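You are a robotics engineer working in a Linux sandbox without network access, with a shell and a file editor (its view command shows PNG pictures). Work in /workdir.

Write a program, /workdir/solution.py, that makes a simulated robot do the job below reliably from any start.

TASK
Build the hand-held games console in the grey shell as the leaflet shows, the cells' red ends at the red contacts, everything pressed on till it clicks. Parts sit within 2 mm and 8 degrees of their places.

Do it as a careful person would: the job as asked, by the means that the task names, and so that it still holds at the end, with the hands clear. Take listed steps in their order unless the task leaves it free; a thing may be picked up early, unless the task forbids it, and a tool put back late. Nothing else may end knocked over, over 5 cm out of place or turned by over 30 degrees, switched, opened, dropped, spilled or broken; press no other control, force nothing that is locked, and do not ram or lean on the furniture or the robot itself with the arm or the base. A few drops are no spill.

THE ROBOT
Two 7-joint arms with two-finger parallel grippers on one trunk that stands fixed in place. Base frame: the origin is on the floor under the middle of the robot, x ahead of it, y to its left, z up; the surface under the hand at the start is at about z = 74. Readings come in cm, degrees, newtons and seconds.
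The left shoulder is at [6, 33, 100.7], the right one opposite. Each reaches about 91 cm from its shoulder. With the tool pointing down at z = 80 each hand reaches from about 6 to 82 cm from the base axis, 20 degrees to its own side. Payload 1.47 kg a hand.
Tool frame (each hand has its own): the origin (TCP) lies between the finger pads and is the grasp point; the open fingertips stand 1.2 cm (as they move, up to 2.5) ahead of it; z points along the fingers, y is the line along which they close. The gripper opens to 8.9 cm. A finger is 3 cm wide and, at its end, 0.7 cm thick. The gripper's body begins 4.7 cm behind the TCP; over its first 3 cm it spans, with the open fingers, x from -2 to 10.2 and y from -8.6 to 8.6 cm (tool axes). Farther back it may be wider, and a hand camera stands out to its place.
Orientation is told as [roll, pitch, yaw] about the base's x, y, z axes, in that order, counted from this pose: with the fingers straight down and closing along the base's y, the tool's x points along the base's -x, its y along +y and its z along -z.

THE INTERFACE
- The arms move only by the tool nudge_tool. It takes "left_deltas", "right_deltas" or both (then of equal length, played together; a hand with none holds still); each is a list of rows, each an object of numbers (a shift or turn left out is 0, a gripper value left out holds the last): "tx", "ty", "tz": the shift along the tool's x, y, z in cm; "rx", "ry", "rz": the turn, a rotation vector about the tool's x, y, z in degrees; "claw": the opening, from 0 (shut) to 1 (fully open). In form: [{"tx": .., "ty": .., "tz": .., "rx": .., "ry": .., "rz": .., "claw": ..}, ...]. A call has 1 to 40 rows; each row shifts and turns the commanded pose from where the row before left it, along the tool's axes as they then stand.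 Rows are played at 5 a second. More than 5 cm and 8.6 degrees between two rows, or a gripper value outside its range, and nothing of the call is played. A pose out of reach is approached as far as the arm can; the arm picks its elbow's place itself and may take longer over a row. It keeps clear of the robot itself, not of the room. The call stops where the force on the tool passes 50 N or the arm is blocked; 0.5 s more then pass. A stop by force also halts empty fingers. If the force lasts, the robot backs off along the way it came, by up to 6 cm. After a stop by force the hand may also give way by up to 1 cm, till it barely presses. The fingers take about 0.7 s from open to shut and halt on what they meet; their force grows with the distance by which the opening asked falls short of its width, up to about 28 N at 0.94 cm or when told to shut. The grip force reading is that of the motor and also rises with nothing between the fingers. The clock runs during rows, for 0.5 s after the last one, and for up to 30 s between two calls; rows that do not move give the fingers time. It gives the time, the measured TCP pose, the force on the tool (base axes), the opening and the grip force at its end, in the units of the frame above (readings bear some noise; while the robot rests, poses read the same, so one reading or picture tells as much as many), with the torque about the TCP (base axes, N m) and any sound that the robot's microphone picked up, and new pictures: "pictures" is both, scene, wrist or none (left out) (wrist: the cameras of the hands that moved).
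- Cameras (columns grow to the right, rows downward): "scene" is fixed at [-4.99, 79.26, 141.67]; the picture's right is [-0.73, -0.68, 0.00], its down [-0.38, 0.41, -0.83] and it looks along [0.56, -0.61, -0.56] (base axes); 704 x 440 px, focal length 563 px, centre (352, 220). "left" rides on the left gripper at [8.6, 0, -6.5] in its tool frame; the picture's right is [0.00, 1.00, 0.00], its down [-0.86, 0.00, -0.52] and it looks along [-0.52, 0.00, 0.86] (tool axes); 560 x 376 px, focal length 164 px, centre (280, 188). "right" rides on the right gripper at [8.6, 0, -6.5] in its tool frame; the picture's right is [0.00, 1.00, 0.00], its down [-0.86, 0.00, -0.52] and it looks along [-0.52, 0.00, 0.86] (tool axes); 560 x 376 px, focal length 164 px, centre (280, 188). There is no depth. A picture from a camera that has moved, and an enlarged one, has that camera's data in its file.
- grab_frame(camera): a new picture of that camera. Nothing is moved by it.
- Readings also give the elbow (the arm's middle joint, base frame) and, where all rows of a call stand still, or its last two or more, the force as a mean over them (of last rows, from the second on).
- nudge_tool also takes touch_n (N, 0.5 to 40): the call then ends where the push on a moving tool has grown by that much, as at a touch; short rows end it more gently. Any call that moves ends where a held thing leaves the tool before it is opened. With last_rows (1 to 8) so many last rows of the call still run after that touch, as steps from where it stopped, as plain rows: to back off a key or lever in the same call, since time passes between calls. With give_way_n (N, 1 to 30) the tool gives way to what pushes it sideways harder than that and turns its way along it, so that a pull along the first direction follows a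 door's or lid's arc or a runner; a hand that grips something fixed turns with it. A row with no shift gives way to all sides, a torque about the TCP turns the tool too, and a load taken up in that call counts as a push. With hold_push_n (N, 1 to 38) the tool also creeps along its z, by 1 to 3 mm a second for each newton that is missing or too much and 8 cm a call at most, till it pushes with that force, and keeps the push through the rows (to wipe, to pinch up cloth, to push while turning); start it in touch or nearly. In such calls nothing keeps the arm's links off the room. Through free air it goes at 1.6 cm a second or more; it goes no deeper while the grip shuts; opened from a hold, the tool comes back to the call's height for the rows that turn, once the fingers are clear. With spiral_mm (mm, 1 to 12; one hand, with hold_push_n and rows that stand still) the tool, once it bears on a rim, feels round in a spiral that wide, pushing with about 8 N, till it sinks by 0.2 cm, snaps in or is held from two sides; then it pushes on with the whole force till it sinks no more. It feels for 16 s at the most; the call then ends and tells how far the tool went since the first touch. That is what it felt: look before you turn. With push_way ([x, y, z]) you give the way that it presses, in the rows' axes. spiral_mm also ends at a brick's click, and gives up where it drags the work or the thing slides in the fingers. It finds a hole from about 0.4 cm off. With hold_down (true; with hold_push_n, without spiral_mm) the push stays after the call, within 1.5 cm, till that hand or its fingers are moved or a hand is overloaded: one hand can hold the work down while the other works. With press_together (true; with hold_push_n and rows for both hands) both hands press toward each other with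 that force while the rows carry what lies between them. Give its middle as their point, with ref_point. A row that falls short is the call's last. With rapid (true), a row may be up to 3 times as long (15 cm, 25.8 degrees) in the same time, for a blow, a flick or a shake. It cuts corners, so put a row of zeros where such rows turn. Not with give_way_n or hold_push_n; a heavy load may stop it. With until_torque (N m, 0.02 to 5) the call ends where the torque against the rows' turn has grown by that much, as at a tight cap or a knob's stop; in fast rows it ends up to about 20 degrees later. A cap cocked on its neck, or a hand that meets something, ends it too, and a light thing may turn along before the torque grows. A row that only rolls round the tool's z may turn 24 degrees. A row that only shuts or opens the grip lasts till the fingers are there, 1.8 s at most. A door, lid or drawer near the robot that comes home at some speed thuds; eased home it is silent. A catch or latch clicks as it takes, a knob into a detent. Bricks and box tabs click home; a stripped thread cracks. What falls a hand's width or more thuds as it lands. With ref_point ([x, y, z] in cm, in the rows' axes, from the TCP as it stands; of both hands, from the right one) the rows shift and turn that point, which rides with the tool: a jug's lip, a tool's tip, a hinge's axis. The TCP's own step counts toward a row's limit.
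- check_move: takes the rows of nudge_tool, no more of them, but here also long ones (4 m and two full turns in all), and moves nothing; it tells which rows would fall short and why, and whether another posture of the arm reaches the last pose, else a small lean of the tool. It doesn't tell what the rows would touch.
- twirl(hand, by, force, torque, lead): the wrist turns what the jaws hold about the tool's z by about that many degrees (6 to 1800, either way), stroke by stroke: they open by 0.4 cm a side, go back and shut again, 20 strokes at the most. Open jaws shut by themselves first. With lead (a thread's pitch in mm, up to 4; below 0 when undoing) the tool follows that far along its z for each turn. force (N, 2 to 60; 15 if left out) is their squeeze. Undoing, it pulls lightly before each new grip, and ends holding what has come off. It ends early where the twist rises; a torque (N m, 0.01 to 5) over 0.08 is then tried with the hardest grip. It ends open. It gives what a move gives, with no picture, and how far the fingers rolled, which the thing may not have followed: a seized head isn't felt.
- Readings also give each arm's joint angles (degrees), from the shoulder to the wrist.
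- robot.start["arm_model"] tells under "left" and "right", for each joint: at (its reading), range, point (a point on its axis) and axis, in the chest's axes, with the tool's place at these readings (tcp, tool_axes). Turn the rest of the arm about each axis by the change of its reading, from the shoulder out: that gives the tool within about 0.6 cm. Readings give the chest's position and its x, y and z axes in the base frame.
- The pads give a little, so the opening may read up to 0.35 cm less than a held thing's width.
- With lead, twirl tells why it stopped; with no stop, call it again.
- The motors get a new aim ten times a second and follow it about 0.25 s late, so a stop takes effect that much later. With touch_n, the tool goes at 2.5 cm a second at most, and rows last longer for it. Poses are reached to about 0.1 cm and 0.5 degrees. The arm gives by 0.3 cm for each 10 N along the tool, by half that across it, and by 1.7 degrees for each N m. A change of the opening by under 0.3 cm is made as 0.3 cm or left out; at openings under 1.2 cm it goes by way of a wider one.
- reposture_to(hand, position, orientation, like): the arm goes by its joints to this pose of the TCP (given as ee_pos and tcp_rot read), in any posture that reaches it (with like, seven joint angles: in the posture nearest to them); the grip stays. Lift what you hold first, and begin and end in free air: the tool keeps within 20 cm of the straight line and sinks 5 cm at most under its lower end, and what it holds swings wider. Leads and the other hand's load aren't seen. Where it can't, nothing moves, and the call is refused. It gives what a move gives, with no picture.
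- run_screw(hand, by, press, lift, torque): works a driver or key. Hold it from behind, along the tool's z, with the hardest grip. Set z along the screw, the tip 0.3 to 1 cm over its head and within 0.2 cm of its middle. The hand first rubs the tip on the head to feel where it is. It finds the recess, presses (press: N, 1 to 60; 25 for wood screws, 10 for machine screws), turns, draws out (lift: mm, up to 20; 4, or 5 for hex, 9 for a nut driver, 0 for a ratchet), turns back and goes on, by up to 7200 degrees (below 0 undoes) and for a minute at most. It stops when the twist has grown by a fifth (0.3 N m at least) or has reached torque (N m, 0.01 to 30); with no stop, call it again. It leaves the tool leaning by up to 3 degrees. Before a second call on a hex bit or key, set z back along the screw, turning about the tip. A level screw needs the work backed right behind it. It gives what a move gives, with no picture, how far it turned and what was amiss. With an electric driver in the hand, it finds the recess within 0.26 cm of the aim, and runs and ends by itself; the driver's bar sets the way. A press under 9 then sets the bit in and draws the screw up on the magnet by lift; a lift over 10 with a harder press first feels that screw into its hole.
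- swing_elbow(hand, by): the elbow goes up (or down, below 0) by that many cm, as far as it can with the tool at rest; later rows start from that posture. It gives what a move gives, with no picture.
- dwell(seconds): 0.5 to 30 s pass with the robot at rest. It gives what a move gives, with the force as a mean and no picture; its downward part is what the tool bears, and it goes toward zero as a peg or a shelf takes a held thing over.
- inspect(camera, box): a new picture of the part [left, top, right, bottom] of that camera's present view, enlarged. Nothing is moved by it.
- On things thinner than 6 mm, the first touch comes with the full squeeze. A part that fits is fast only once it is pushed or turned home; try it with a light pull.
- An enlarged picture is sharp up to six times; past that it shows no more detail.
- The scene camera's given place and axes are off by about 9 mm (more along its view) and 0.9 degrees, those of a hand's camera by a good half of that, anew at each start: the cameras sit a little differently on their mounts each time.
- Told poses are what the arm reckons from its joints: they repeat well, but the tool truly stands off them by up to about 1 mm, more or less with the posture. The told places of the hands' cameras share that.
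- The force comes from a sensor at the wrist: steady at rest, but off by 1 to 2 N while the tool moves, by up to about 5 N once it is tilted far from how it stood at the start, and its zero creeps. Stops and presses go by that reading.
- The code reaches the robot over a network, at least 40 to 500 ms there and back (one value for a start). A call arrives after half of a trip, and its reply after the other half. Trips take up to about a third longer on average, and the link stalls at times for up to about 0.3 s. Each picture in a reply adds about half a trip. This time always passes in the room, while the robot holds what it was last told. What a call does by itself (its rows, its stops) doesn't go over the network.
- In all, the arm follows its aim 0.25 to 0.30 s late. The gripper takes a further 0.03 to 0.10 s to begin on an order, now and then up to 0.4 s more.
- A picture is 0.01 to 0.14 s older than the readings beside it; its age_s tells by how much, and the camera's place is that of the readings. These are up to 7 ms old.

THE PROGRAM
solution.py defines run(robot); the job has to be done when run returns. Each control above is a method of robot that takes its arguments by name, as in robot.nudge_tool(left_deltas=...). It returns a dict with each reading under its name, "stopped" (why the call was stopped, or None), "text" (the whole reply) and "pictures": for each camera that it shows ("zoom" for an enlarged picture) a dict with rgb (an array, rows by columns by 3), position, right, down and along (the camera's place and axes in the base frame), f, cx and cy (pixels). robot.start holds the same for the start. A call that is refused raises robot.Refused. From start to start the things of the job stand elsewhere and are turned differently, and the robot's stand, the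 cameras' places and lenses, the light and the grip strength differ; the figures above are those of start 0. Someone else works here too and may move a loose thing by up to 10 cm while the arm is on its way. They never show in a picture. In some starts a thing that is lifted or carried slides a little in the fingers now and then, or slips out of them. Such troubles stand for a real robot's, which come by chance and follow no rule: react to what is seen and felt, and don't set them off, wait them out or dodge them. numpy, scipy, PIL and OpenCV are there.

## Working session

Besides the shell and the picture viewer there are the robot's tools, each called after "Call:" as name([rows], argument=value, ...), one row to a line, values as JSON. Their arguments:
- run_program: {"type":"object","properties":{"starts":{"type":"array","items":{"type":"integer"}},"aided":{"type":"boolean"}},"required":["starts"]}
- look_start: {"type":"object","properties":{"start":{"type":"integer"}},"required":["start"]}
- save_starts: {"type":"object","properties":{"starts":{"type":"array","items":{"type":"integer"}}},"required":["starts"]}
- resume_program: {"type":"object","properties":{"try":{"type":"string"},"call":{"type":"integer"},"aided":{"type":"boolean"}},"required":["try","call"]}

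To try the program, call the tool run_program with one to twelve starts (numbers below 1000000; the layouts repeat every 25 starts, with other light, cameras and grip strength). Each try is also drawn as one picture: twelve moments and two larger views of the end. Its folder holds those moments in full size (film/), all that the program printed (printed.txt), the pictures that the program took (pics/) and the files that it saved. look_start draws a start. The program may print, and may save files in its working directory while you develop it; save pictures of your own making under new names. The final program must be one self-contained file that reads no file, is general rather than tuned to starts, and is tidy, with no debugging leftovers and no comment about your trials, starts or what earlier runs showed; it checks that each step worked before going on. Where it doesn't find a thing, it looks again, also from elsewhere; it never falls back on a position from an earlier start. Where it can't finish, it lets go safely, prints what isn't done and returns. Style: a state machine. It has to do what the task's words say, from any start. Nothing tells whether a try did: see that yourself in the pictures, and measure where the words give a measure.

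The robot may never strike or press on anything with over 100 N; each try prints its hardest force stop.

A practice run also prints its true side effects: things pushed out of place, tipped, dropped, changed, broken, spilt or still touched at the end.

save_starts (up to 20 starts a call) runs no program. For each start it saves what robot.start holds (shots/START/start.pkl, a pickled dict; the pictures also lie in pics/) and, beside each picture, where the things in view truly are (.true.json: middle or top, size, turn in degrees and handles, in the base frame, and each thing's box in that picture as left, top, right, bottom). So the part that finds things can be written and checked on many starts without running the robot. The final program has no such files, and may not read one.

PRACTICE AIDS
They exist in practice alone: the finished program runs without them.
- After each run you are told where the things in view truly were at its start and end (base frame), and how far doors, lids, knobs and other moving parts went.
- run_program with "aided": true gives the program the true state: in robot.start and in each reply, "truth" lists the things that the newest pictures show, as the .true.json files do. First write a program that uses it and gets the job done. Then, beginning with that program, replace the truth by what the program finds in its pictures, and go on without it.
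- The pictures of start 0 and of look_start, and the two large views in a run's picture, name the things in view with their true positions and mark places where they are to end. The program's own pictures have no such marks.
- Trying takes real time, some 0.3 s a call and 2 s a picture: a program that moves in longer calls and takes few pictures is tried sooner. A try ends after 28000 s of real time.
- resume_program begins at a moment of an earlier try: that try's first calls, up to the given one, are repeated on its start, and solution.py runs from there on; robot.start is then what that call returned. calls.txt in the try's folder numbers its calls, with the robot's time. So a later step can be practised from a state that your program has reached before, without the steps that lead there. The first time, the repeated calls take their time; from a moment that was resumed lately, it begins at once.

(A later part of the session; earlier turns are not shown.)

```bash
        self.go(hand, hand.chain.within_reach(before @ shift(z=HOVER) @ self.plan.hold), self.plan.gap)
        thing.lost = not self.relocate()
        if thing is self.bench.shell:
            self.bench.place_shell(thing.base)
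        moved = norm(thing.base[:3, 3] - before[:3, 3]) > 0.8 or angle_between(thing.base, before) > 8 or thing.stance != stance
        return self.choose if thing.lost or moved else self.grasp

    def grasp(self):
        thing, plan, hand = self.thing, self.plan, self.hand
        goal = thing.base @ plan.hold
        hand.move(thing.base @ shift(z=2.6) @ plan.hold, 0.5)
        hand.move(goal, 0.45, touch_n=6)
        if hand.near(goal, 0.35, 3):
            hand.grip(0)
        if not hand.near(goal, 0.5, 3) or abs(hand.gap - plan.grip.width) > 0.4:
            self.note("GRASP FAILED", hand.gap, show(inv(goal) @ hand.pose))  # DEV
            self.planner.failed.append((hand, goal))
            self.let_go(plan.gap)
            return self.choose
        base = inv(hand.pose) @ thing.base
        base[1, 3] = inv(plan.hold)[1, 3]
        hand.load = Load(thing, base, hand.gap)
        hand.move(hand.chain.within_reach(thing.base @ shift(z=1.5) @ inv(base)), 0.75)
        return self.set_down if self.like is None else self.align

    def rake(self):
        """Puts the fingertips down behind a far part and draws it nearer."""
        thing, plan, hand = self.thing, self.plan, self.use(self.plan.hand)
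        start = thing.base @ plan.hold
        self.go(hand, hand.chain.within_reach(raised(start, HOVER)), plan.gap)
        hand.move(start, 0.45, touch_n=4)
        if hand.near(start, 0.5, 3):
            hand.move(plan.goal @ plan.hold, 0.5, touch_n=8)
            thing.base = hand.pose @ inv(plan.hold)
            thing.base = shift(*thing.base[:2, 3], TABLE_LEVEL)
            hand.move(shift(*(start[:3, 3] - hand.pose[:3, 3]) / 5) @ hand.pose, 0.7)
        self.planner.failed.append((hand, start))
        thing.lost = True
        return self.choose

    def set_down(self):
        """Sets the held part on the table; where something is in the way, the place is given up."""
        thing, plan, hand = self.thing, self.plan, self.hand
        goal = plan.goal @ inv(hand.load.base)
        self.go(hand, raised(goal, 3.5))
        hand.move(raised(goal, 0.8), 0.5, touch_n=4)
        if hand.near(raised(goal, 0.8), 0.4, 3):
            hand.move(raised(goal, -0.4), 0.2, touch_n=3)
        self.note("set down at", hand.pose[2, 3] - goal[2, 3])  # DEV
        if hand.pose[2, 3] > goal[2, 3] + 1.3:
            self.planner.failed.append((hand, goal))
            return self.put_aside
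        pose = hand.carried()
        self.let_go(plan.gap)
        thing.stance = min(thing.kind.stances, key=lambda stance: abs(thing.kind.stances[stance][2, 2] - pose[2, 2]))
        base = pose @ inv(thing.rest)
        thing.base = shift(*base[:2, 3], TABLE_LEVEL) @ spin("z", heading(base[:3, 0]))
        if thing is self.bench.shell:
            self.bench.place_shell(thing.base)
            self.shell_set = True
        return self.choose

    def put_aside(self):
        """Picks a free place nearby for the held part, so that it can be taken anew."""
        hand = self.hand
        held = self.plan._replace(hold=inv(hand.load.base))
        plans = itertools.islice(self.planner.landings(self.thing, held, hand.pose[:2, 3]), 25)
        plan = cheapest(p._replace(cost=self.planner.cost(hand, p.goal @ p.hold, p.gap, self.bench.blocks(self.thing))
                                   + angle_between(p.goal @ p.hold, hand.pose) / 200) for p in plans)
        self.note("PUT ASIDE", plan and show(plan.goal))  # DEV
        if not plan:
            return self.give_up
        self.plan = plan
        return self.set_down

    def recover(self):
        """After a blocked or refused move: rises clear and starts the step anew."""
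        hand = self.hand
        hand.move(hand.chain.within_reach(raised(hand.pose, 3)), 0.5, touch_n=15)
        if self.plan:
            self.planner.failed += [(hand, base @ self.plan.hold) for base in (self.thing.base, self.plan.goal)]
        return self.put_aside if hand.load else self.choose if self.bench.inland.any() else self.survey

    # ------------------------------------------------------------ states: building a part in

    def align(self):
        """Brings the held part over its seat by what the camera shows."""
        hand, entry = self.hand, self.steps[0].entry
        self.go(hand, raised(self.seated_tool(), entry + 2.5))
        for span, height in ((0.6, 1.0), (0.15, 0.15)):
            view = hand.look(np.vstack([carry(hand.carried(), self.thing.kind.hull), self.round_seat()]), 1.0)
            if not self.measure_hold(view) and self.regrips < 2:
                hand.play([{}])
                self.regrips += 1
                return self.put_aside
            if not self.measure_shell(view, span, [(self.thing.kind.body, hand.carried())]):
                self.bench.shell.lost = True
                return self.put_aside
            hand.move(raised(self.seated_tool(), entry + height), 0.35)
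        hand.clicked = False
        return self.lay_cell if self.thing.name == "cell" else self.lower

    def report(self, what):  # DEV
        self.note(what, show(inv(self.seat() @ self.like) @ self.hand.pose @ self.hand.load.base))  # DEV

    def lower(self):
        """Lets the part down till it touches and eases it onto its pins or into its rim."""
        hand = self.hand
        hand.move(raised(self.seated_tool(), -0.5), 0.25, touch_n=3)
        self.report("touch")  # DEV
        hand.push(6)
        self.report("push 6")  # DEV
        if not hand.clicked and 0.22 < self.height() < 1.1:
            hand.push(10, spiral_mm=2)
            self.report("spiral")  # DEV
        return self.press if hand.clicked or -0.35 < self.height() <= 0.22 else self.back_off

    def press(self):
        """Presses the part on till it clicks."""
        hand, step = self.hand, self.steps[0]
        for force in (14, 24, 34) if step.clicks else (14,):
            if not hand.clicked:
                hand.push(force)
                self.report("push %d" % force)  # DEV
        hand.push(2)
        self.report("push 2")  # DEV
        if step.clicks and not hand.clicked:
            return self.back_off
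        self.let_go(hand.gap + 0.6, 3.5)
        return self.check

    def back_off(self):
        """The part didn't go home: lifts it off, to aim again or to take it anew."""
        hand = self.hand
        self.note("BACK OFF")  # DEV
        hand.move(raised(hand.pose, self.steps[0].entry + 2.5 - self.height()), 0.4)
        self.misses += 1
        if self.misses < 2:
            return self.align
        self.planner.failed.append((hand, self.seated_tool()))
        return self.put_aside

    def lay_cell(self):
        """The fingers have no room beside a seated cell: it is laid on its clips and pressed in with the shut fingertips."""
        hand = self.hand
        hand.move(raised(self.seated_tool(), 1.25), 0.25, touch_n=3)
        self.report("low")  # DEV
        if self.height() > 1.5:
            return self.back_off
        self.let_go(2.25, 2.5)
        self.thing.base = raised(self.seat(), 0.6)
        return self.press_cell

    def press_cell(self):
        hand = self.hand
        hand.grip(0)
        tool = self.seat() @ self.like @ holding(GRIPS["cell"]._replace(width=0, tip=1.82), heading(-self.plan.hold[:3, 0]))
        hand.move(raised(tool, -0.3), 0.25, touch_n=3)
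        self.note("touch", show(inv(tool) @ hand.pose))  # DEV
        for force in (13, 20):
            if not hand.clicked:
                hand.push(force)
                self.note("push %d" % force, show(inv(tool) @ hand.pose))  # DEV
        home = hand.clicked and hand.pose[2, 3] < tool[2, 3] + 0.25
        hand.move(raised(hand.pose, 3.5), 0.7)
        return self.check if home else self.unseated

    def check(self):
        """Looks at the part on its seat. One that has clicked is home; a board has to show squarely on its pins."""
        thing, step, bench = self.thing, self.steps[0], self.bench
        view = self.hand.look(self.round_seat(), 0.5)
        self.measure_shell(view, 0.5, [(thing.kind.body, self.seat() @ thing.rest)])
        seat = self.seat()
        found = fit([view], thing.kind.body, seat @ thing.rest, seat, (0.3, 0.3, 0, 0, 0, 2), (0.5, 0.5, 0, 0, 0, 3))
        off = inv(seat) @ found.pose @ inv(thing.rest)
        self.note("after", round(found.score, 2), found.count, show(off))  # DEV
        if not step.clicks and (found.score < 0.4 or norm(off[:2, 3]) > 0.2 or abs(heading(off[:3, 0])) > 2):
            return self.unseated
        thing.fixed = inv(bench.shell.base) @ seat
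        bench.place_shell(bench.shell.base)
        self.steps.pop(0)
        self.progress()
        return self.choose

    def unseated(self):
        """The part was let go of but isn't home: it has to be found and taken again."""
        self.note("UNSEATED")  # DEV
        self.thing.base, self.thing.lost = self.seat(), True
        return self.choose

    # ------------------------------------------------------------ states: ending

    def finish(self):
        for hand in self.hands:
            self.park(hand)
        print("The console is built.")

    def give_up(self):
        print("Not done:", ", ".join(step.title for step in self.steps))
        try:
            if self.hand.load:
                self.hand.move(raised(self.hand.pose, TABLE_LEVEL - self.hand.carried()[2, 3] - 1), 0.4, touch_n=3)
                self.let_go(self.hand.gap + 0.8)
            for hand in self.hands:
                self.park(hand)
        except Mishap as mishap:
            print("A hand could not be taken clear:", mishap)
E
cat > dev/log.py <<'E'

import pickle as _pk, time as _time, sys
class _Log:
    def __init__(s,r): s._r=r; s.start=r.start; s.Refused=r.Refused; s.n=0; s.log=[('start',{},r.start)]; s.t=0; s.f=open('calls.log','w')
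    def __getattr__(s,name):
        def call(**k):
            t=_time.time()
            try: r=getattr(s._r,name)(**k)
            except s.Refused as e:
                print('#%d+ %s REFUSED %s %s'%(s.n,name,e,np.round(k.get('position',0),1)),file=s.f,flush=True); raise
            s.n+=1; s.log.append((name,k,r)); s.t=r.get('time',s.t)
            h='left' if 'left_deltas' in k else 'right' if 'right_deltas' in k else k.get('hand')
            o={a:(round(b,2) if isinstance(b,float) else b) for a,b in k.items() if 'deltas' not in a and a not in('position','like','orientation','box','hand')}
            m='#%d t%.1f %s %s'%(s.n,s.t,name[:5],o or '')
            if h and h+'_ee_pos' in r:
                std=('time','left_','right_','chest','left joints','right joints','stops so far','truth')
                m+=' %s n%d %s %s F%s g%.2f/%.0f J3 %.0f J7 %.0f'%(h[0],len(k.get(h+'_deltas',[])),r[h+'_ee_pos'],r[h+'_tcp_rot'],r[h+'_wrist_force'],r[h+'_finger_gap'],r[h+'_grasp_force'],r[h+'_joint angles'][2],r[h+'_joint angles'][6])
                m+=' '+' | '.join(l for l in r['text'].split('\n') if not l.startswith(std))
            print(m,'rt%.1f'%(_time.time()-t),file=s.f,flush=True)
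            return r
        return call
    def note(s,*a): print('   >',*a,file=s.f,flush=True)
    def save(s): _pk.dump(s.log,open('log.pkl','wb'))
np.set_printoptions(precision=2,suppress=True,linewidth=170)
STATES={}
def run(robot):
    robot=_Log(robot)
    try: go(robot)
    finally: robot.save(); _pk.dump(STATES,open('states.pkl','wb'))
def show(T): return '[%.2f %.2f %.2f | %.1f %.1f %.1f]'%(*T[:3,3],*Rot.from_matrix(T[:3,:3]).as_rotvec(degrees=True))
def dump(job):
    b=job.bench
    return dict(hands=[(h.correction,h.table,h.told_offset) for h in job.hands],things=[(t.stance,t.base,t.fixed,t.lost,t.stances) for t in b.things],relief=b.relief.astype('f2'),inland=b.inland.astype('f2'),n=len(job.steps),shell=job.shell_set)
_choose=Job.choose
def _c(job):
    r=job.hands[0].robot; STATES[r.n]=dump(job); r.note('choose at',r.n); return _choose(job)
Job.choose=_c
def resumed(robot,run,call):
    d='/workdir/runs/%s/'%run; S=_pk.load(open(d+'states.pkl','rb'))[call]; start=_pk.load(open(d+'log.pkl','rb'))[0][2]
    now=robot.start; robot.start=start; job=Job(robot); b=job.bench; robot.n=call
    for h,x in zip(job.hands,S['hands']): h.correction,h.table,h.told_offset=x; h.calibrated=True; h.play([{}])
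    for t,x in zip(b.things,S['things']): t.stance,t.base,t.fixed,t.lost,t.stances=x
    b.relief,b.inland=S['relief'].astype(float),S['inland'].astype(float); job.steps=STEPS[len(STEPS)-S['n']:]; job.shell_set=S['shell']
    survey=job.survey
    def first(): job.survey=survey; return job.choose
    job.survey=first
    return job
E
cat > dev/full.py <<'E'
def go(robot): Job(robot).run()
E
cat > dev/t_plan.py <<'E'
from lib import *
import os
class R:
    def note(s,*a): pass
def bench_of(s):
    f='/tmp/bench%d.pkl'%s; b=Bench(74); V,T=survey_views(s)
    for i,v in enumerate(V): v.table=table_hue(V[2 if i<3 else 3])
    if not os.path.exists(f):
        b.find(V,b.things); pickle.dump([(t.stance,t.base) for t in b.things],open(f,'wb'))
    for t,(a,c) in zip(b.things,pickle.load(open(f,'rb'))): t.stance,t.base,t.lost=a,c,c is None
    b.chart(V); r=R(); r.start=pickle.load(open(f'shots/{s}/start.pkl','rb'))
    return b,[Hand(r,'right'),Hand(r,'left')]
def desc(p,t): 
    T=t.base@p.hold; return '%s c%.1f lean%.0f/%.0f'%(p.hand.side[0],p.cost,math.degrees(math.acos(min(1,-T[2,2]))),math.degrees(math.asin(abs(T[2,1]))))
def sequence(P,b,t,seat):
    S=P.seatings(t,seat); o=t.name+':'
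    for k in range(4):
        if t.stance==t.mounting and (p:=P.direct(t,t.base,S)): o+=' '+p.hand.side[0]+'%.1f'%p.cost; break
        if t.stance!=t.mounting and (p:=P.tipping(t,t.base)): o+=' tip(%s)'%desc(p,t); t.stance='upright'; t.base=shift(*p.goal[:2,3],74); continue
        if (p:=cheapest([P.staging(t,S),P.raking(t)])): o+=' %s(%s)'%('stage' if p.grip else 'RAKE',desc(p,t)); t.base=p.goal; continue
        o+=' FAIL seatings%d'%len(S); break
    return o
if __name__=='__main__':
  for s in map(int,sys.argv[1:]):
    b,H=bench_of(s); P=Planner(b,H); t0=time.time(); out=[str([t.name for t in b.things if t.lost])]
    p=P.shell_plan(); out.append('shell '+desc(p,b.shell)+' ->%.0f,%.0f y%.0f'%(*p.goal[:2,3],heading(p.goal[:3,0]))); b.place_shell(p.goal)
    for st in STEPS:
        t=[t for t in b.loose() if t.name==st.kind][0]; seat=b.named(st.parent).base@st.seat
        out.append(sequence(P,b,t,seat)); t.fixed=inv(b.shell.base)@seat; t.base=seat; t.stance=t.mounting
    print(s,'%.0fs'%(time.time()-t0),'; '.join(out))
E
rm -f /tmp/bench*.pkl; cp dev/t_plan.py t.py; (python t.py 1 3 4 6 > /tmp/a.txt 2>&1 &  python t.py 7 9 10 11 > /tmp/b.txt 2>&1; wait); cat /tmp/a.txt /tmp/b.txt
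```

```text
1 5s []; shell l c2.0 lean0/0 ->36,4 y-90; cell: l0.1; cell: l0.7; main: stage(l c3.3 lean35/0) l0.6; module: r1.2; white: l1.3; purple: r0.5; yellow: tip(l c0.3 lean14/0) l0.9; red: tip(l c0.9 lean14/0) l1.4; pad: l0.5; orange: l0.3; cream: r0.7; screen: r0.6; cap: r0.7; cap: l0.8
3 7s []; shell l c2.5 lean0/0 ->33,4 y-90; cell: l0.3; cell: l0.9; main: l0.4; module: r0.8; white: l1.2; purple: r0.8; yellow: stage(r c2.4 lean28/0) tip(r c0.2 lean14/0) r0.5; red: tip(r c0.1 lean14/0) r1.0; pad: l1.1; orange: l0.6; cream: r0.5; screen: r0.4; cap: stage(r c1.3 lean10/0) r0.7; cap: stage(l c2.0 lean28/0) l0.9
4 9s []; shell l c1.7 lean0/0 ->39,4 y-90; cell: l0.8; cell: l0.9; main: l0.5; module: r1.0; white: stage(l c1.6 lean6/6) l0.8; purple: r0.7; yellow: stage(r c0.1 lean0/0) tip(r c0.0 lean14/0) r0.4; red: tip(l c0.7 lean14/0) l1.4; pad: l0.6; orange: stage(l c2.0 lean28/0) l0.6; cream: r0.9; screen: stage(l c4.9 lean23/11) l0.5; cap: r0.7; cap: l0.8
6 8s []; shell l c1.9 lean0/0 ->36,4 y-80; cell: l0.4; cell: l0.8; main: stage(l c1.6 lean10/0) l0.4; module: stage(l c2.5 lean28/0) l0.8; white: l0.5; purple: r0.5; yellow: tip(l c0.4 lean14/0) l0.8; red: tip(r c0.1 lean14/0) r0.9; pad: l0.6; orange: stage(l c1.9 lean28/0) l0.6; cream: stage(r c2.0 lean28/0) r0.7; screen: r0.7; cap: r0.7; cap: l1.9
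7 4s []; shell r c1.4 lean0/0 ->44,4 y170; cell: l0.7; cell: l0.7; main: l0.7; module: r1.1; white: l1.1; purple: stage(r c2.8 lean28/0) r0.8; yellow: tip(r c0.4 lean14/0) r0.8; red: tip(r c0.3 lean14/0) r1.1; pad: l1.8; orange: l0.9; cream: r0.8; screen: stage(r c1.7 lean10/0) r0.5; cap: l0.8; cap: r0.4
9 9s []; shell l c2.4 lean0/0 ->40,4 y0; cell: l0.6; cell: l0.3; main: l0.5; module: r0.9; white: l0.7; purple: l0.9; yellow: tip(r c0.1 lean14/0) r0.5; red: tip(r c0.1 lean14/0) r1.0; pad: l1.0; orange: stage(l c4.9 lean35/5) l0.9; cream: stage(l c2.8 lean28/0) l0.6; screen: stage(r c1.5 lean6/6) r0.5; cap: l0.4; cap: stage(l c0.9 lean10/0) l0.4
10 9s []; shell l c2.3 lean0/0 ->44,14 y180; cell: l0.1; cell: l0.5; main: stage(l c1.6 lean6/6) l0.4; module: r1.4; white: l0.9; purple: l1.1; yellow: stage(r c0.1 lean0/0) tip(r c1.9 lean14/0) r0.9; red: tip(r c0.3 lean14/0) r1.3; pad: l0.6; orange: stage(l c1.9 lean20/0) l0.7; cream: stage(r c2.9 lean12/12) r0.8; screen: stage(l c1.4 lean6/6) l0.4; cap: stage(l c1.0 lean10/0) l0.3; cap: r0.8
11 9s []; shell l c2.7 lean0/0 ->32,4 y-90; cell: l1.0; cell: l0.8; main: l0.5; module: l1.4; white: l0.6; purple: r0.6; yellow: stage(l c0.5 lean0/0) tip(l c0.0 lean14/0) l0.8; red: stage(r c2.4 lean28/0) tip(r c0.1 lean14/0) r0.9; pad: l1.6; orange: stage(l c3.4 lean35/0) l0.5; cream: r0.5; screen: r0.6; cap: r0.7; cap: r0.7
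```

```bash
cd /workdir && ls && wc -l src/* dev/* && cat mk.sh && cat src/00_head.py src/10_geom.py src/20_body.py src/30_parts.py
```

```text
__pycache__
cal006.pkl
dev
dims.py
dims2.py
elb.py
ins.py
lay.py
lib.py
mk.sh
mont.py
ortho.py
pics
poses006.pkl
poses006b.pkl
rectv.py
runs
shots
showshots.py
sift.py
sl.sh
solution.py
src
src_v1
start0
t.py
t2.py
t3.py
v
    10 src/00_head.py
    38 src/10_geom.py
    96 src/20_body.py
   135 src/30_parts.py
   133 src/40_fit.py
   157 src/45_find.py
   217 src/50_arm.py
   146 src/60_bench.py
   209 src/65_plan.py
   452 src/70_job.py
    18 dev/dimfit.py
    20 dev/e1.py
    21 dev/e2.py
    39 dev/e3.py
    47 dev/e4.py
    11 dev/e5.py
    11 dev/e6.py
     1 dev/full.py
    35 dev/kin.py
    47 dev/log.py
    26 dev/m0.py
    30 dev/t_plan.py
    16 dev/t_survey.py
    50 dev/xlib.py
  1965 total
#!/bin/bash
cd /workdir; cat src/[0-8]*.py dev/log.py $1 > solution.py; python -m py_compile solution.py
"""Builds the hand-held games console in its grey shell, in the leaflet's order."""
import itertools
import math
from collections import namedtuple

import cv2
import numpy as np
from numpy.linalg import inv, norm
from scipy import ndimage
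from scipy.spatial.transform import Rotation as Rot


# ---------------------------------------------------------------- geometry

def frame(at=(0, 0, 0), turn=None):
    T = np.eye(4)
    T[:3, 3] = at
    if turn is not None:
        T[:3, :3] = turn
    return T


def spin(axis, degrees):
    return frame(turn=Rot.from_euler(axis, degrees, degrees=True).as_matrix())


def shift(x=0.0, y=0.0, z=0.0):
    return frame((x, y, z))


def twist(d):
    return frame(d[:3], Rot.from_rotvec(d[3:]).as_matrix())


def carry(T, points):
    return np.asarray(points, float) @ T[:3, :3].T + T[:3, 3]


def heading(v):
    return math.degrees(math.atan2(v[1], v[0]))


def angle_between(A, B):
    return math.degrees(Rot.from_matrix(A[:3, :3].T @ B[:3, :3]).magnitude())


def wrap(degrees):
    return (degrees + 180) % 360 - 180


# ---------------------------------------------------------------- solid models

# An upright prism with rounded corners. wall > 0 makes it hollow. Letters in edges name the
# lines that show: t(op rim), b(ottom rim), s(ides), i(nner top rim).
Prism = namedtuple("Prism", "x y hx hy r z0 z1 edges wall", defaults=("ts", 0.0))
FACETS = np.array([(math.cos(a), math.sin(a)) for a in np.arange(8) * math.pi / 8])
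CORNERS = np.array([(1, 1), (-1, 1), (-1, -1), (1, -1)])


def rod(x, y, r, z0, z1, edges="ts"):
    return Prism(x, y, r, r, r, z0, z1, edges)


def outline(hx, hy, r, step):
    """Points round a rounded rectangle, and the outward normals there."""
    points, normals = [], []
    centres = CORNERS * (hx - r, hy - r)
    for k in range(4):
        n = int(max(r * math.pi / 2 / step, 4)) if r > 0.14 else 0
        for a in (k + (np.arange(n) + 0.5) / max(n, 1)) * math.pi / 2:
            normals.append((math.cos(a), math.sin(a)))
            points.append(centres[k] + r * np.array(normals[-1]))
        side = np.round((-math.sin(k * math.pi / 2), math.cos(k * math.pi / 2)))
        run = centres[(k + 1) % 4] - centres[k]
        n = math.ceil(norm(run) / step - 0.01)
        for t in (np.arange(n) + 0.5) / max(n, 1):
            normals.append(side)
            points.append(centres[k] + r * side + t * run)
    return np.array(points), np.array(normals)


def corners(p):
    """Points that span a prism."""
    a = np.radians([0, 30, 60, 90])
    arc = np.c_[np.cos(a), np.sin(a)] * p.r + (p.hx - p.r, p.hy - p.r)
    plan = np.unique(np.vstack([arc * c for c in CORNERS]).round(3), axis=0) + (p.x, p.y)
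    return np.vstack([np.c_[plan, np.full(len(plan), z)] for z in {p.z0, p.z1}])


class Body:
    """Prisms that give edge points for fitting and that hide what lies behind them."""

    def __init__(self, prisms, step=0.3, keep=None):
        self.prisms, self.step, self.keep = prisms, step, keep
        rims = []
        for k, p in enumerate(prisms):
            for letter, z, inset in (("t", p.z1, 0), ("b", p.z0, 0), ("i", p.z1, p.wall)):
                if letter in p.edges:
                    xy, n = outline(p.hx - inset, p.hy - inset, max(p.r - inset, 0), step)
                    one = np.ones(len(xy))
                    rims.append(np.c_[xy + (p.x, p.y), z * one, -n[:, 1], n[:, 0], 0 * one, k * one, ord(letter) * one])
        self.rims = np.vstack(rims) if rims else np.zeros((0, 8))
        s = np.array([p[:7] + (p.wall,) for p in prisms if p.z1 - p.z0 > 0.03])
        mid = np.c_[s[:, :2] @ FACETS.T, (s[:, 5] + s[:, 6]) / 2]
        core = (s[:, 2:4] - s[:, 4:5]) @ np.abs(FACETS.T)
        self.hollow = s[:, 7] > 0
        self.outer = mid, np.c_[core + 0.97 * s[:, 4:5] - 0.015, (s[:, 6] - s[:, 5]) / 2 - 0.01]
        cavity = np.c_[core + s[:, 4:5] - s[:, 7:8] + 0.015, np.full(len(s), 99.0)]
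        self.inner = mid[self.hollow], cavity[self.hollow]

    def edges(self, eye):
        """Edge points and their tangents, with the sides as they stand out for this eye."""
        rows = [self.rims]
        for k, p in enumerate(self.prisms):
            if "s" not in p.edges:
                continue
            n = max(2, int((p.z1 - p.z0) / self.step * (2 if p.r == p.hx else 1)))
            z = p.z0 + (np.arange(n) + 0.5) / n * (p.z1 - p.z0)
            for corner, side in itertools.product(CORNERS, (1, -1)):
                centre = corner * (p.hx - p.r, p.hy - p.r) + (p.x, p.y)
                v = eye[:2] - centre
                if norm(v) > p.r + 0.3:
                    a = math.atan2(v[1], v[0]) + side * math.acos(p.r / norm(v))
                    c, s = math.cos(a), math.sin(a)
                    if c * corner[0] > 0 and s * corner[1] > 0:
                        rows.append([(centre[0] + p.r * c, centre[1] + p.r * s, h, 0, 0, 1, k, 0) for h in z])
        rows = np.vstack(rows)
        return rows[self.keep(rows)] if self.keep else rows

    def hides(self, points, eye):
        start = np.c_[points[:, :2] @ FACETS.T, points[:, 2]].astype("f")
        ray = np.r_[FACETS @ eye[:2], eye[2]].astype("f") - start
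        rate = 1 / np.where(np.abs(ray) < 1e-6, 1e-6, ray)[:, None]

        def span(mid, half):
            t, w = (mid.astype("f") - start[:, None]) * rate, half.astype("f") * np.abs(rate)
            return (t - w).max(2).clip(0, None), (t + w).min(2).clip(None, 1)

        enter, leave = span(*self.outer)
        hit = enter < leave
        if self.hollow.any():
            a, b = span(*self.inner)
            hit[:, self.hollow] &= (enter[:, self.hollow] < a) | (leave[:, self.hollow] > b)
        return hit.any(1)


# ---------------------------------------------------------------- the kit

def ring(x, y, r, z):
    return rod(x, y, r, z, z, "t")


class Kind:
    """A sort of part: its shape, its colours (main colour first), the turn after which it looks the same (0: round),
    and the stances, besides upright, in which it can rest on a table, with their tilts."""

    def __init__(self, prisms, paint, turn=360, step=0.2, **tilts):
        self.body, self.turn = Body(prisms, step), turn
        self.paint = [(colours.split(), [corners(p) for p in patches]) for colours, patches in paint.items()]
        self.hull = np.vstack([corners(p) for p in prisms])
        self.height, self.radius = self.hull[:, 2].max(), norm(self.hull[:, :2], axis=1).max()
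        self.stances = dict(upright=np.eye(4), **{stance: self.resting(spin("y", tilt)) for stance, tilt in tilts.items()})

    def resting(self, turn):
        points = carry(turn, self.hull)
        return frame(-np.r_[(points.min(0) + points.max(0))[:2] / 2, points[:, 2].min()]) @ turn

    def period(self, stance):
        return 360 if stance == "lying" else self.turn


def shell_kind():
    prisms, posts = [], [(4.2, 3.4), (-4.2, 3.4), (3.9, 0), (-3.9, 0)]
    prisms += [Prism(0, 1.7, 5.5, 2.9, 0.5, 0, 2.3, "tb", 0.4), Prism(0, 1.7, 5.26, 2.66, 0.26, 2.3, 2.6, "ti", 0.16)]
    for x in (-8.5, 8.5):
        prisms += [Prism(x, 0, 2.8, 4.6, 1, 0, 2.3, "tbs", 0.4), Prism(x, 0, 2.56, 4.36, 0.76, 2.3, 2.6, "ti", 0.16)]
        posts += [(x + 1.6, 3.3), (x - 1.6, 3.3), (x + 1.3, -3.3), (x - 1.3, -3.3)]
    floor = [Prism(x, 0, 0.4, 2.81, 0, 0.22, 0.22, "t") for x in (-8.5, 8.5)]
    return Kind(prisms + floor + [rod(x, y, 0.35, 0.3, 2.3, "t") for x, y in posts], {"dark": prisms}, step=0.3)


def key_board_kind(colour, side, switches):
    board, stick = Prism(0, 0, 2.2, 3.9, 0.4, 0, 0.15, "tb"), rod(0, 2.2, 0.24, 1.5, 2.55, "s")
    headers = [Prism(x, 1.4, 0.13, 1.09, 0, 0.15, 1) for x in (-2.01, 2.01)]
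    box, ball = Prism(0, 2.2, 0.8, 0.8, 0, 0.15, 1.16, "tbs"), ring(0, 2.2, 0.58, 1.2)
    keys = [Prism(x, y, 0.57, 0.57, 0, 0.15, 0.45, "tb") for x, y in switches]
    stems = [rod(x, y, 0.235, 0.5, 1, "s") for x, y in switches]
    holes = [ring(1.6 * side, 3.3, 0.19, 0.15), ring(-1.3 * side, -3.3, 0.19, 0.15)]
    return Kind([board, box, ball, stick, *headers, *keys, *stems, *holes],
                {colour: [board], "light dark cream orange red": [box, *keys], "dark cream yellow": [*headers, ball, stick]})


def main_board_kind():
    board, ports = Prism(0, 0, 4.8, 2.3, 0.4, 0, 0.15, "tb"), [Prism(3.1, y, 0.72, 0.66, 0, 0.15, 0.82, "tb") for y in (0.8, -0.8)]
    sockets = [Prism(0, 1.3, 1.81, 0.42, 0, 0.15, 0.74, "tbs"), Prism(-0.4, -1.3, 1.41, 0.42, 0, 0.15, 0.74, "tbs")]
    return Kind([board, *ports, *sockets, ring(-4.2, 1.7, 0.19, 0.15), ring(3.9, -1.7, 0.19, 0.15)],
                {"green": [board], "dark green cream yellow": sockets, "light dark": ports})


def module_kind():
    board, sink = Prism(0, 0, 2, 1.8, 0.2, 0.55, 0.68, "tb"), Prism(0.4, 0, 1.1, 1.1, 0, 0.68, 1.35)
    return Kind([board, sink, Prism(-1.39, 0, 0.4, 0.65, 0, 0.68, 0.78, "t")], {"blue": [board], "light dark": [sink]}, step=0.12)


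def cover_kind(colour, *holes):
    lid, holes = Prism(0, 0, 2.8, 4.6, 1, 0, 1.85, "tbs"), [ring(x, y, r, 1.85) for x, y, r in holes]
    return Kind([lid, *holes], {colour: [lid], "table dark green": holes})


def plain_kind(colour, prisms, **options):
    return Kind(prisms, {colour: prisms}, **options)


def button_kind(colour):
    prisms = [rod(0, 0, 0.775, 0, 0.635, "tbs"), rod(0, 0, 0.64, 0.635, 1.69), rod(0, 0, 0.5, 1.69, 1.88, "t"), ring(0, 0, 0.33, 0)]
    return plain_kind(colour, prisms, turn=0, step=0.1, lying=97, inverted=180)


def cell_kind():
    can, tip = rod(0, 0, 0.9, -3.23, 2.2, "tbs"), rod(0, 0, 0.91, 2.2, 3.18)
    kind = Kind([can, tip, ring(0, 0, 0.46, 3.26)], {"teal": [can], "red": [tip]}, turn=0, step=0.15, lying=90)
    del kind.stances["upright"]
    return kind


KINDS = dict(
    shell=shell_kind(), cell=cell_kind(), main=main_board_kind(), module=module_kind(),
    white=key_board_kind("light", -1, [(0, -1.6)]), purple=key_board_kind("purple", 1, [(0.9, -0.7), (-0.9, -2.1)]),
    yellow=button_kind("yellow"), red=button_kind("red"),
    pad=plain_kind("dark", [rod(0, 0, 1.59, 0, 0.63, "tbs"), rod(0, 0, 1.35, 0.63, 1.54), Prism(0, 0, 1.15, 0.385, 0, 1.55, 1.9, "t"),
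                            Prism(0, 0, 0.385, 1.15, 0, 1.55, 1.9, "t")], turn=90, step=0.12),
    orange=cover_kind("orange", (0, 2.2, 0.725), (0, -1.6, 1.43)),
    cream=cover_kind("cream light", (0, 2.2, 0.725), (0.9, -0.7, 0.725), (-0.9, -2.1, 0.725)),
    screen=plain_kind("dark", [Prism(0, 0, 5.5, 2.9, 0.5, 0, 1.86, "tbs"), Prism(0, 0, 4.65, 2.42, 0, 1.88, 1.88, "t"),
                               Prism(0, 0, 4.48, 2.26, 0, 1.88, 1.88, "t")], turn=180),
    cap=plain_kind("dark", [rod(0, 0, 0.98, 0, 0.1, "b"), rod(0, 0, 0.95, 0.92, 1.52, "tbs"), rod(0, 0, 0.83, 1.52, 1.64, "t")],
                   turn=0, step=0.1, lying=90, inverted=180),
    rest=plain_kind("light teal red", [Prism(0, 0, 4.2, 2.8, 0, 0, 0.4, "tb")], turn=180))

# How a part is taken: turns of the hand (0 closes along y), middle and width of the grip, height of the fingertips,
# their least height when the hand leans, and how far the grip may be shifted along the part.
Grip = namedtuple("Grip", "turns x y width tip floor slide", defaults=(0.0,))
ALONG_Y, ALONG_X, ANY_WAY = (0, 180), (90, 270), tuple(range(0, 360, 15))
GRIPS = dict(
    shell=Grip(ALONG_Y, 0, 1.7, 5.8, 0.8, 0.3), cell=Grip(ALONG_Y, 0, 0, 1.82, 0.52, 0.15, 1.0),
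    main=Grip(ALONG_Y, -0.2, 0, 3.44, 0.3, 0.2, 0.4), module=Grip(ALONG_Y, 0.2, 0, 2.2, 0.8, 0.74),
    white=Grip(ALONG_X, 0, 1.2, 4.28, 0.42, 0.2), purple=Grip(ALONG_X, 0, 1.2, 4.28, 0.42, 0.2),
    yellow=Grip(ANY_WAY, 0, 0, 1.3, 0.8, 0.3), red=Grip(ANY_WAY, 0, 0, 1.3, 0.8, 0.3), pad=Grip(ANY_WAY, 0, 0, 2.7, 0.78, 0.3),
    orange=Grip(ALONG_X, 0, 0, 5.6, 0.6, 0.15, 2.0), cream=Grip(ALONG_X, 0, 0, 5.6, 0.6, 0.15, 2.0),
    screen=Grip(ALONG_Y, 0, 0, 5.8, 0.6, 0.15, 2.5), cap=Grip(ANY_WAY, 0, 0, 1.9, 0.55, 0.2))

# Grips for a part that is only moved or tipped over, where these differ from the grip that seats it.
LYING_BUTTON = [Grip(ALONG_Y, -0.45, 0, 1.55, 0.2, 0.12), Grip(ALONG_X, 0, 0, 1.95, 0.2, 0.12)]
INVERTED_BUTTON = [Grip(ANY_WAY, 0, 0, 1.55, 0.8, 0.7)]
SHIFTING_GRIPS = {
    ("yellow", "lying"): LYING_BUTTON, ("yellow", "inverted"): INVERTED_BUTTON,
    ("red", "lying"): LYING_BUTTON, ("red", "inverted"): INVERTED_BUTTON,
    ("cap", "lying"): [Grip(ALONG_Y, -0.1, 0, 1.95, 0.2, 0.12), Grip(ALONG_X, 0, 0, 1.64, 0.2, 0.12)],
    ("cap", "inverted"): [Grip(ANY_WAY, 0, 0, 1.95, 0.2, 0.15)],
    ("module", "upright"): [Grip(ALONG_Y, 0, 0, 3.6, 0.15, 0.1), Grip(ALONG_X, 0, 0, 4.0, 0.15, 0.1)]}

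# The leaflet's steps: what goes in, on which part, where on that part, how far above its seat it first meets something,
# and whether it clicks home (the boards only rest on their pins).
Step = namedtuple("Step", "title kind parent seat entry clicks")
STEPS = [
    Step("left cell", "cell", "shell", shift(-8.5, 0, 0.28) @ spin("z", 90), 2.4, True),
    Step("right cell", "cell", "shell", shift(8.5, 0, 0.28) @ spin("z", 90), 2.4, True),
    Step("main board", "main", "shell", shift(0, 1.7, 2.3), 0.5, False),
    Step("computer module", "module", "main", shift(0, 0, 0.16), 0.6, True),
    Step("white key board", "white", "shell", shift(-8.5, 0, 2.3), 0.5, False),
    Step("purple key board", "purple", "shell", shift(8.5, 0, 2.3), 0.5, False),
    Step("yellow button", "yellow", "purple", shift(-0.9, -2.1, 0.45), 0.6, True),
    Step("red button", "red", "purple", shift(0.9, -0.7, 0.45), 0.6, True),
    Step("direction pad", "pad", "white", shift(0, -1.6, 0.45), 0.6, True),
    Step("orange grip cover", "orange", "shell", shift(-8.5, 0, 2.3), 2.7, True),
    Step("cream grip cover", "cream", "shell", shift(8.5, 0, 2.3), 2.7, True),
    Step("screen cover", "screen", "shell", shift(0, 1.7, 2.3), 1.9, True),
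    Step("left thumb cap", "cap", "white", shift(0, 2.2, 1.95), 0.7, True),
    Step("right thumb cap", "cap", "purple", shift(0, 2.2, 1.95), 0.7, True)]
```

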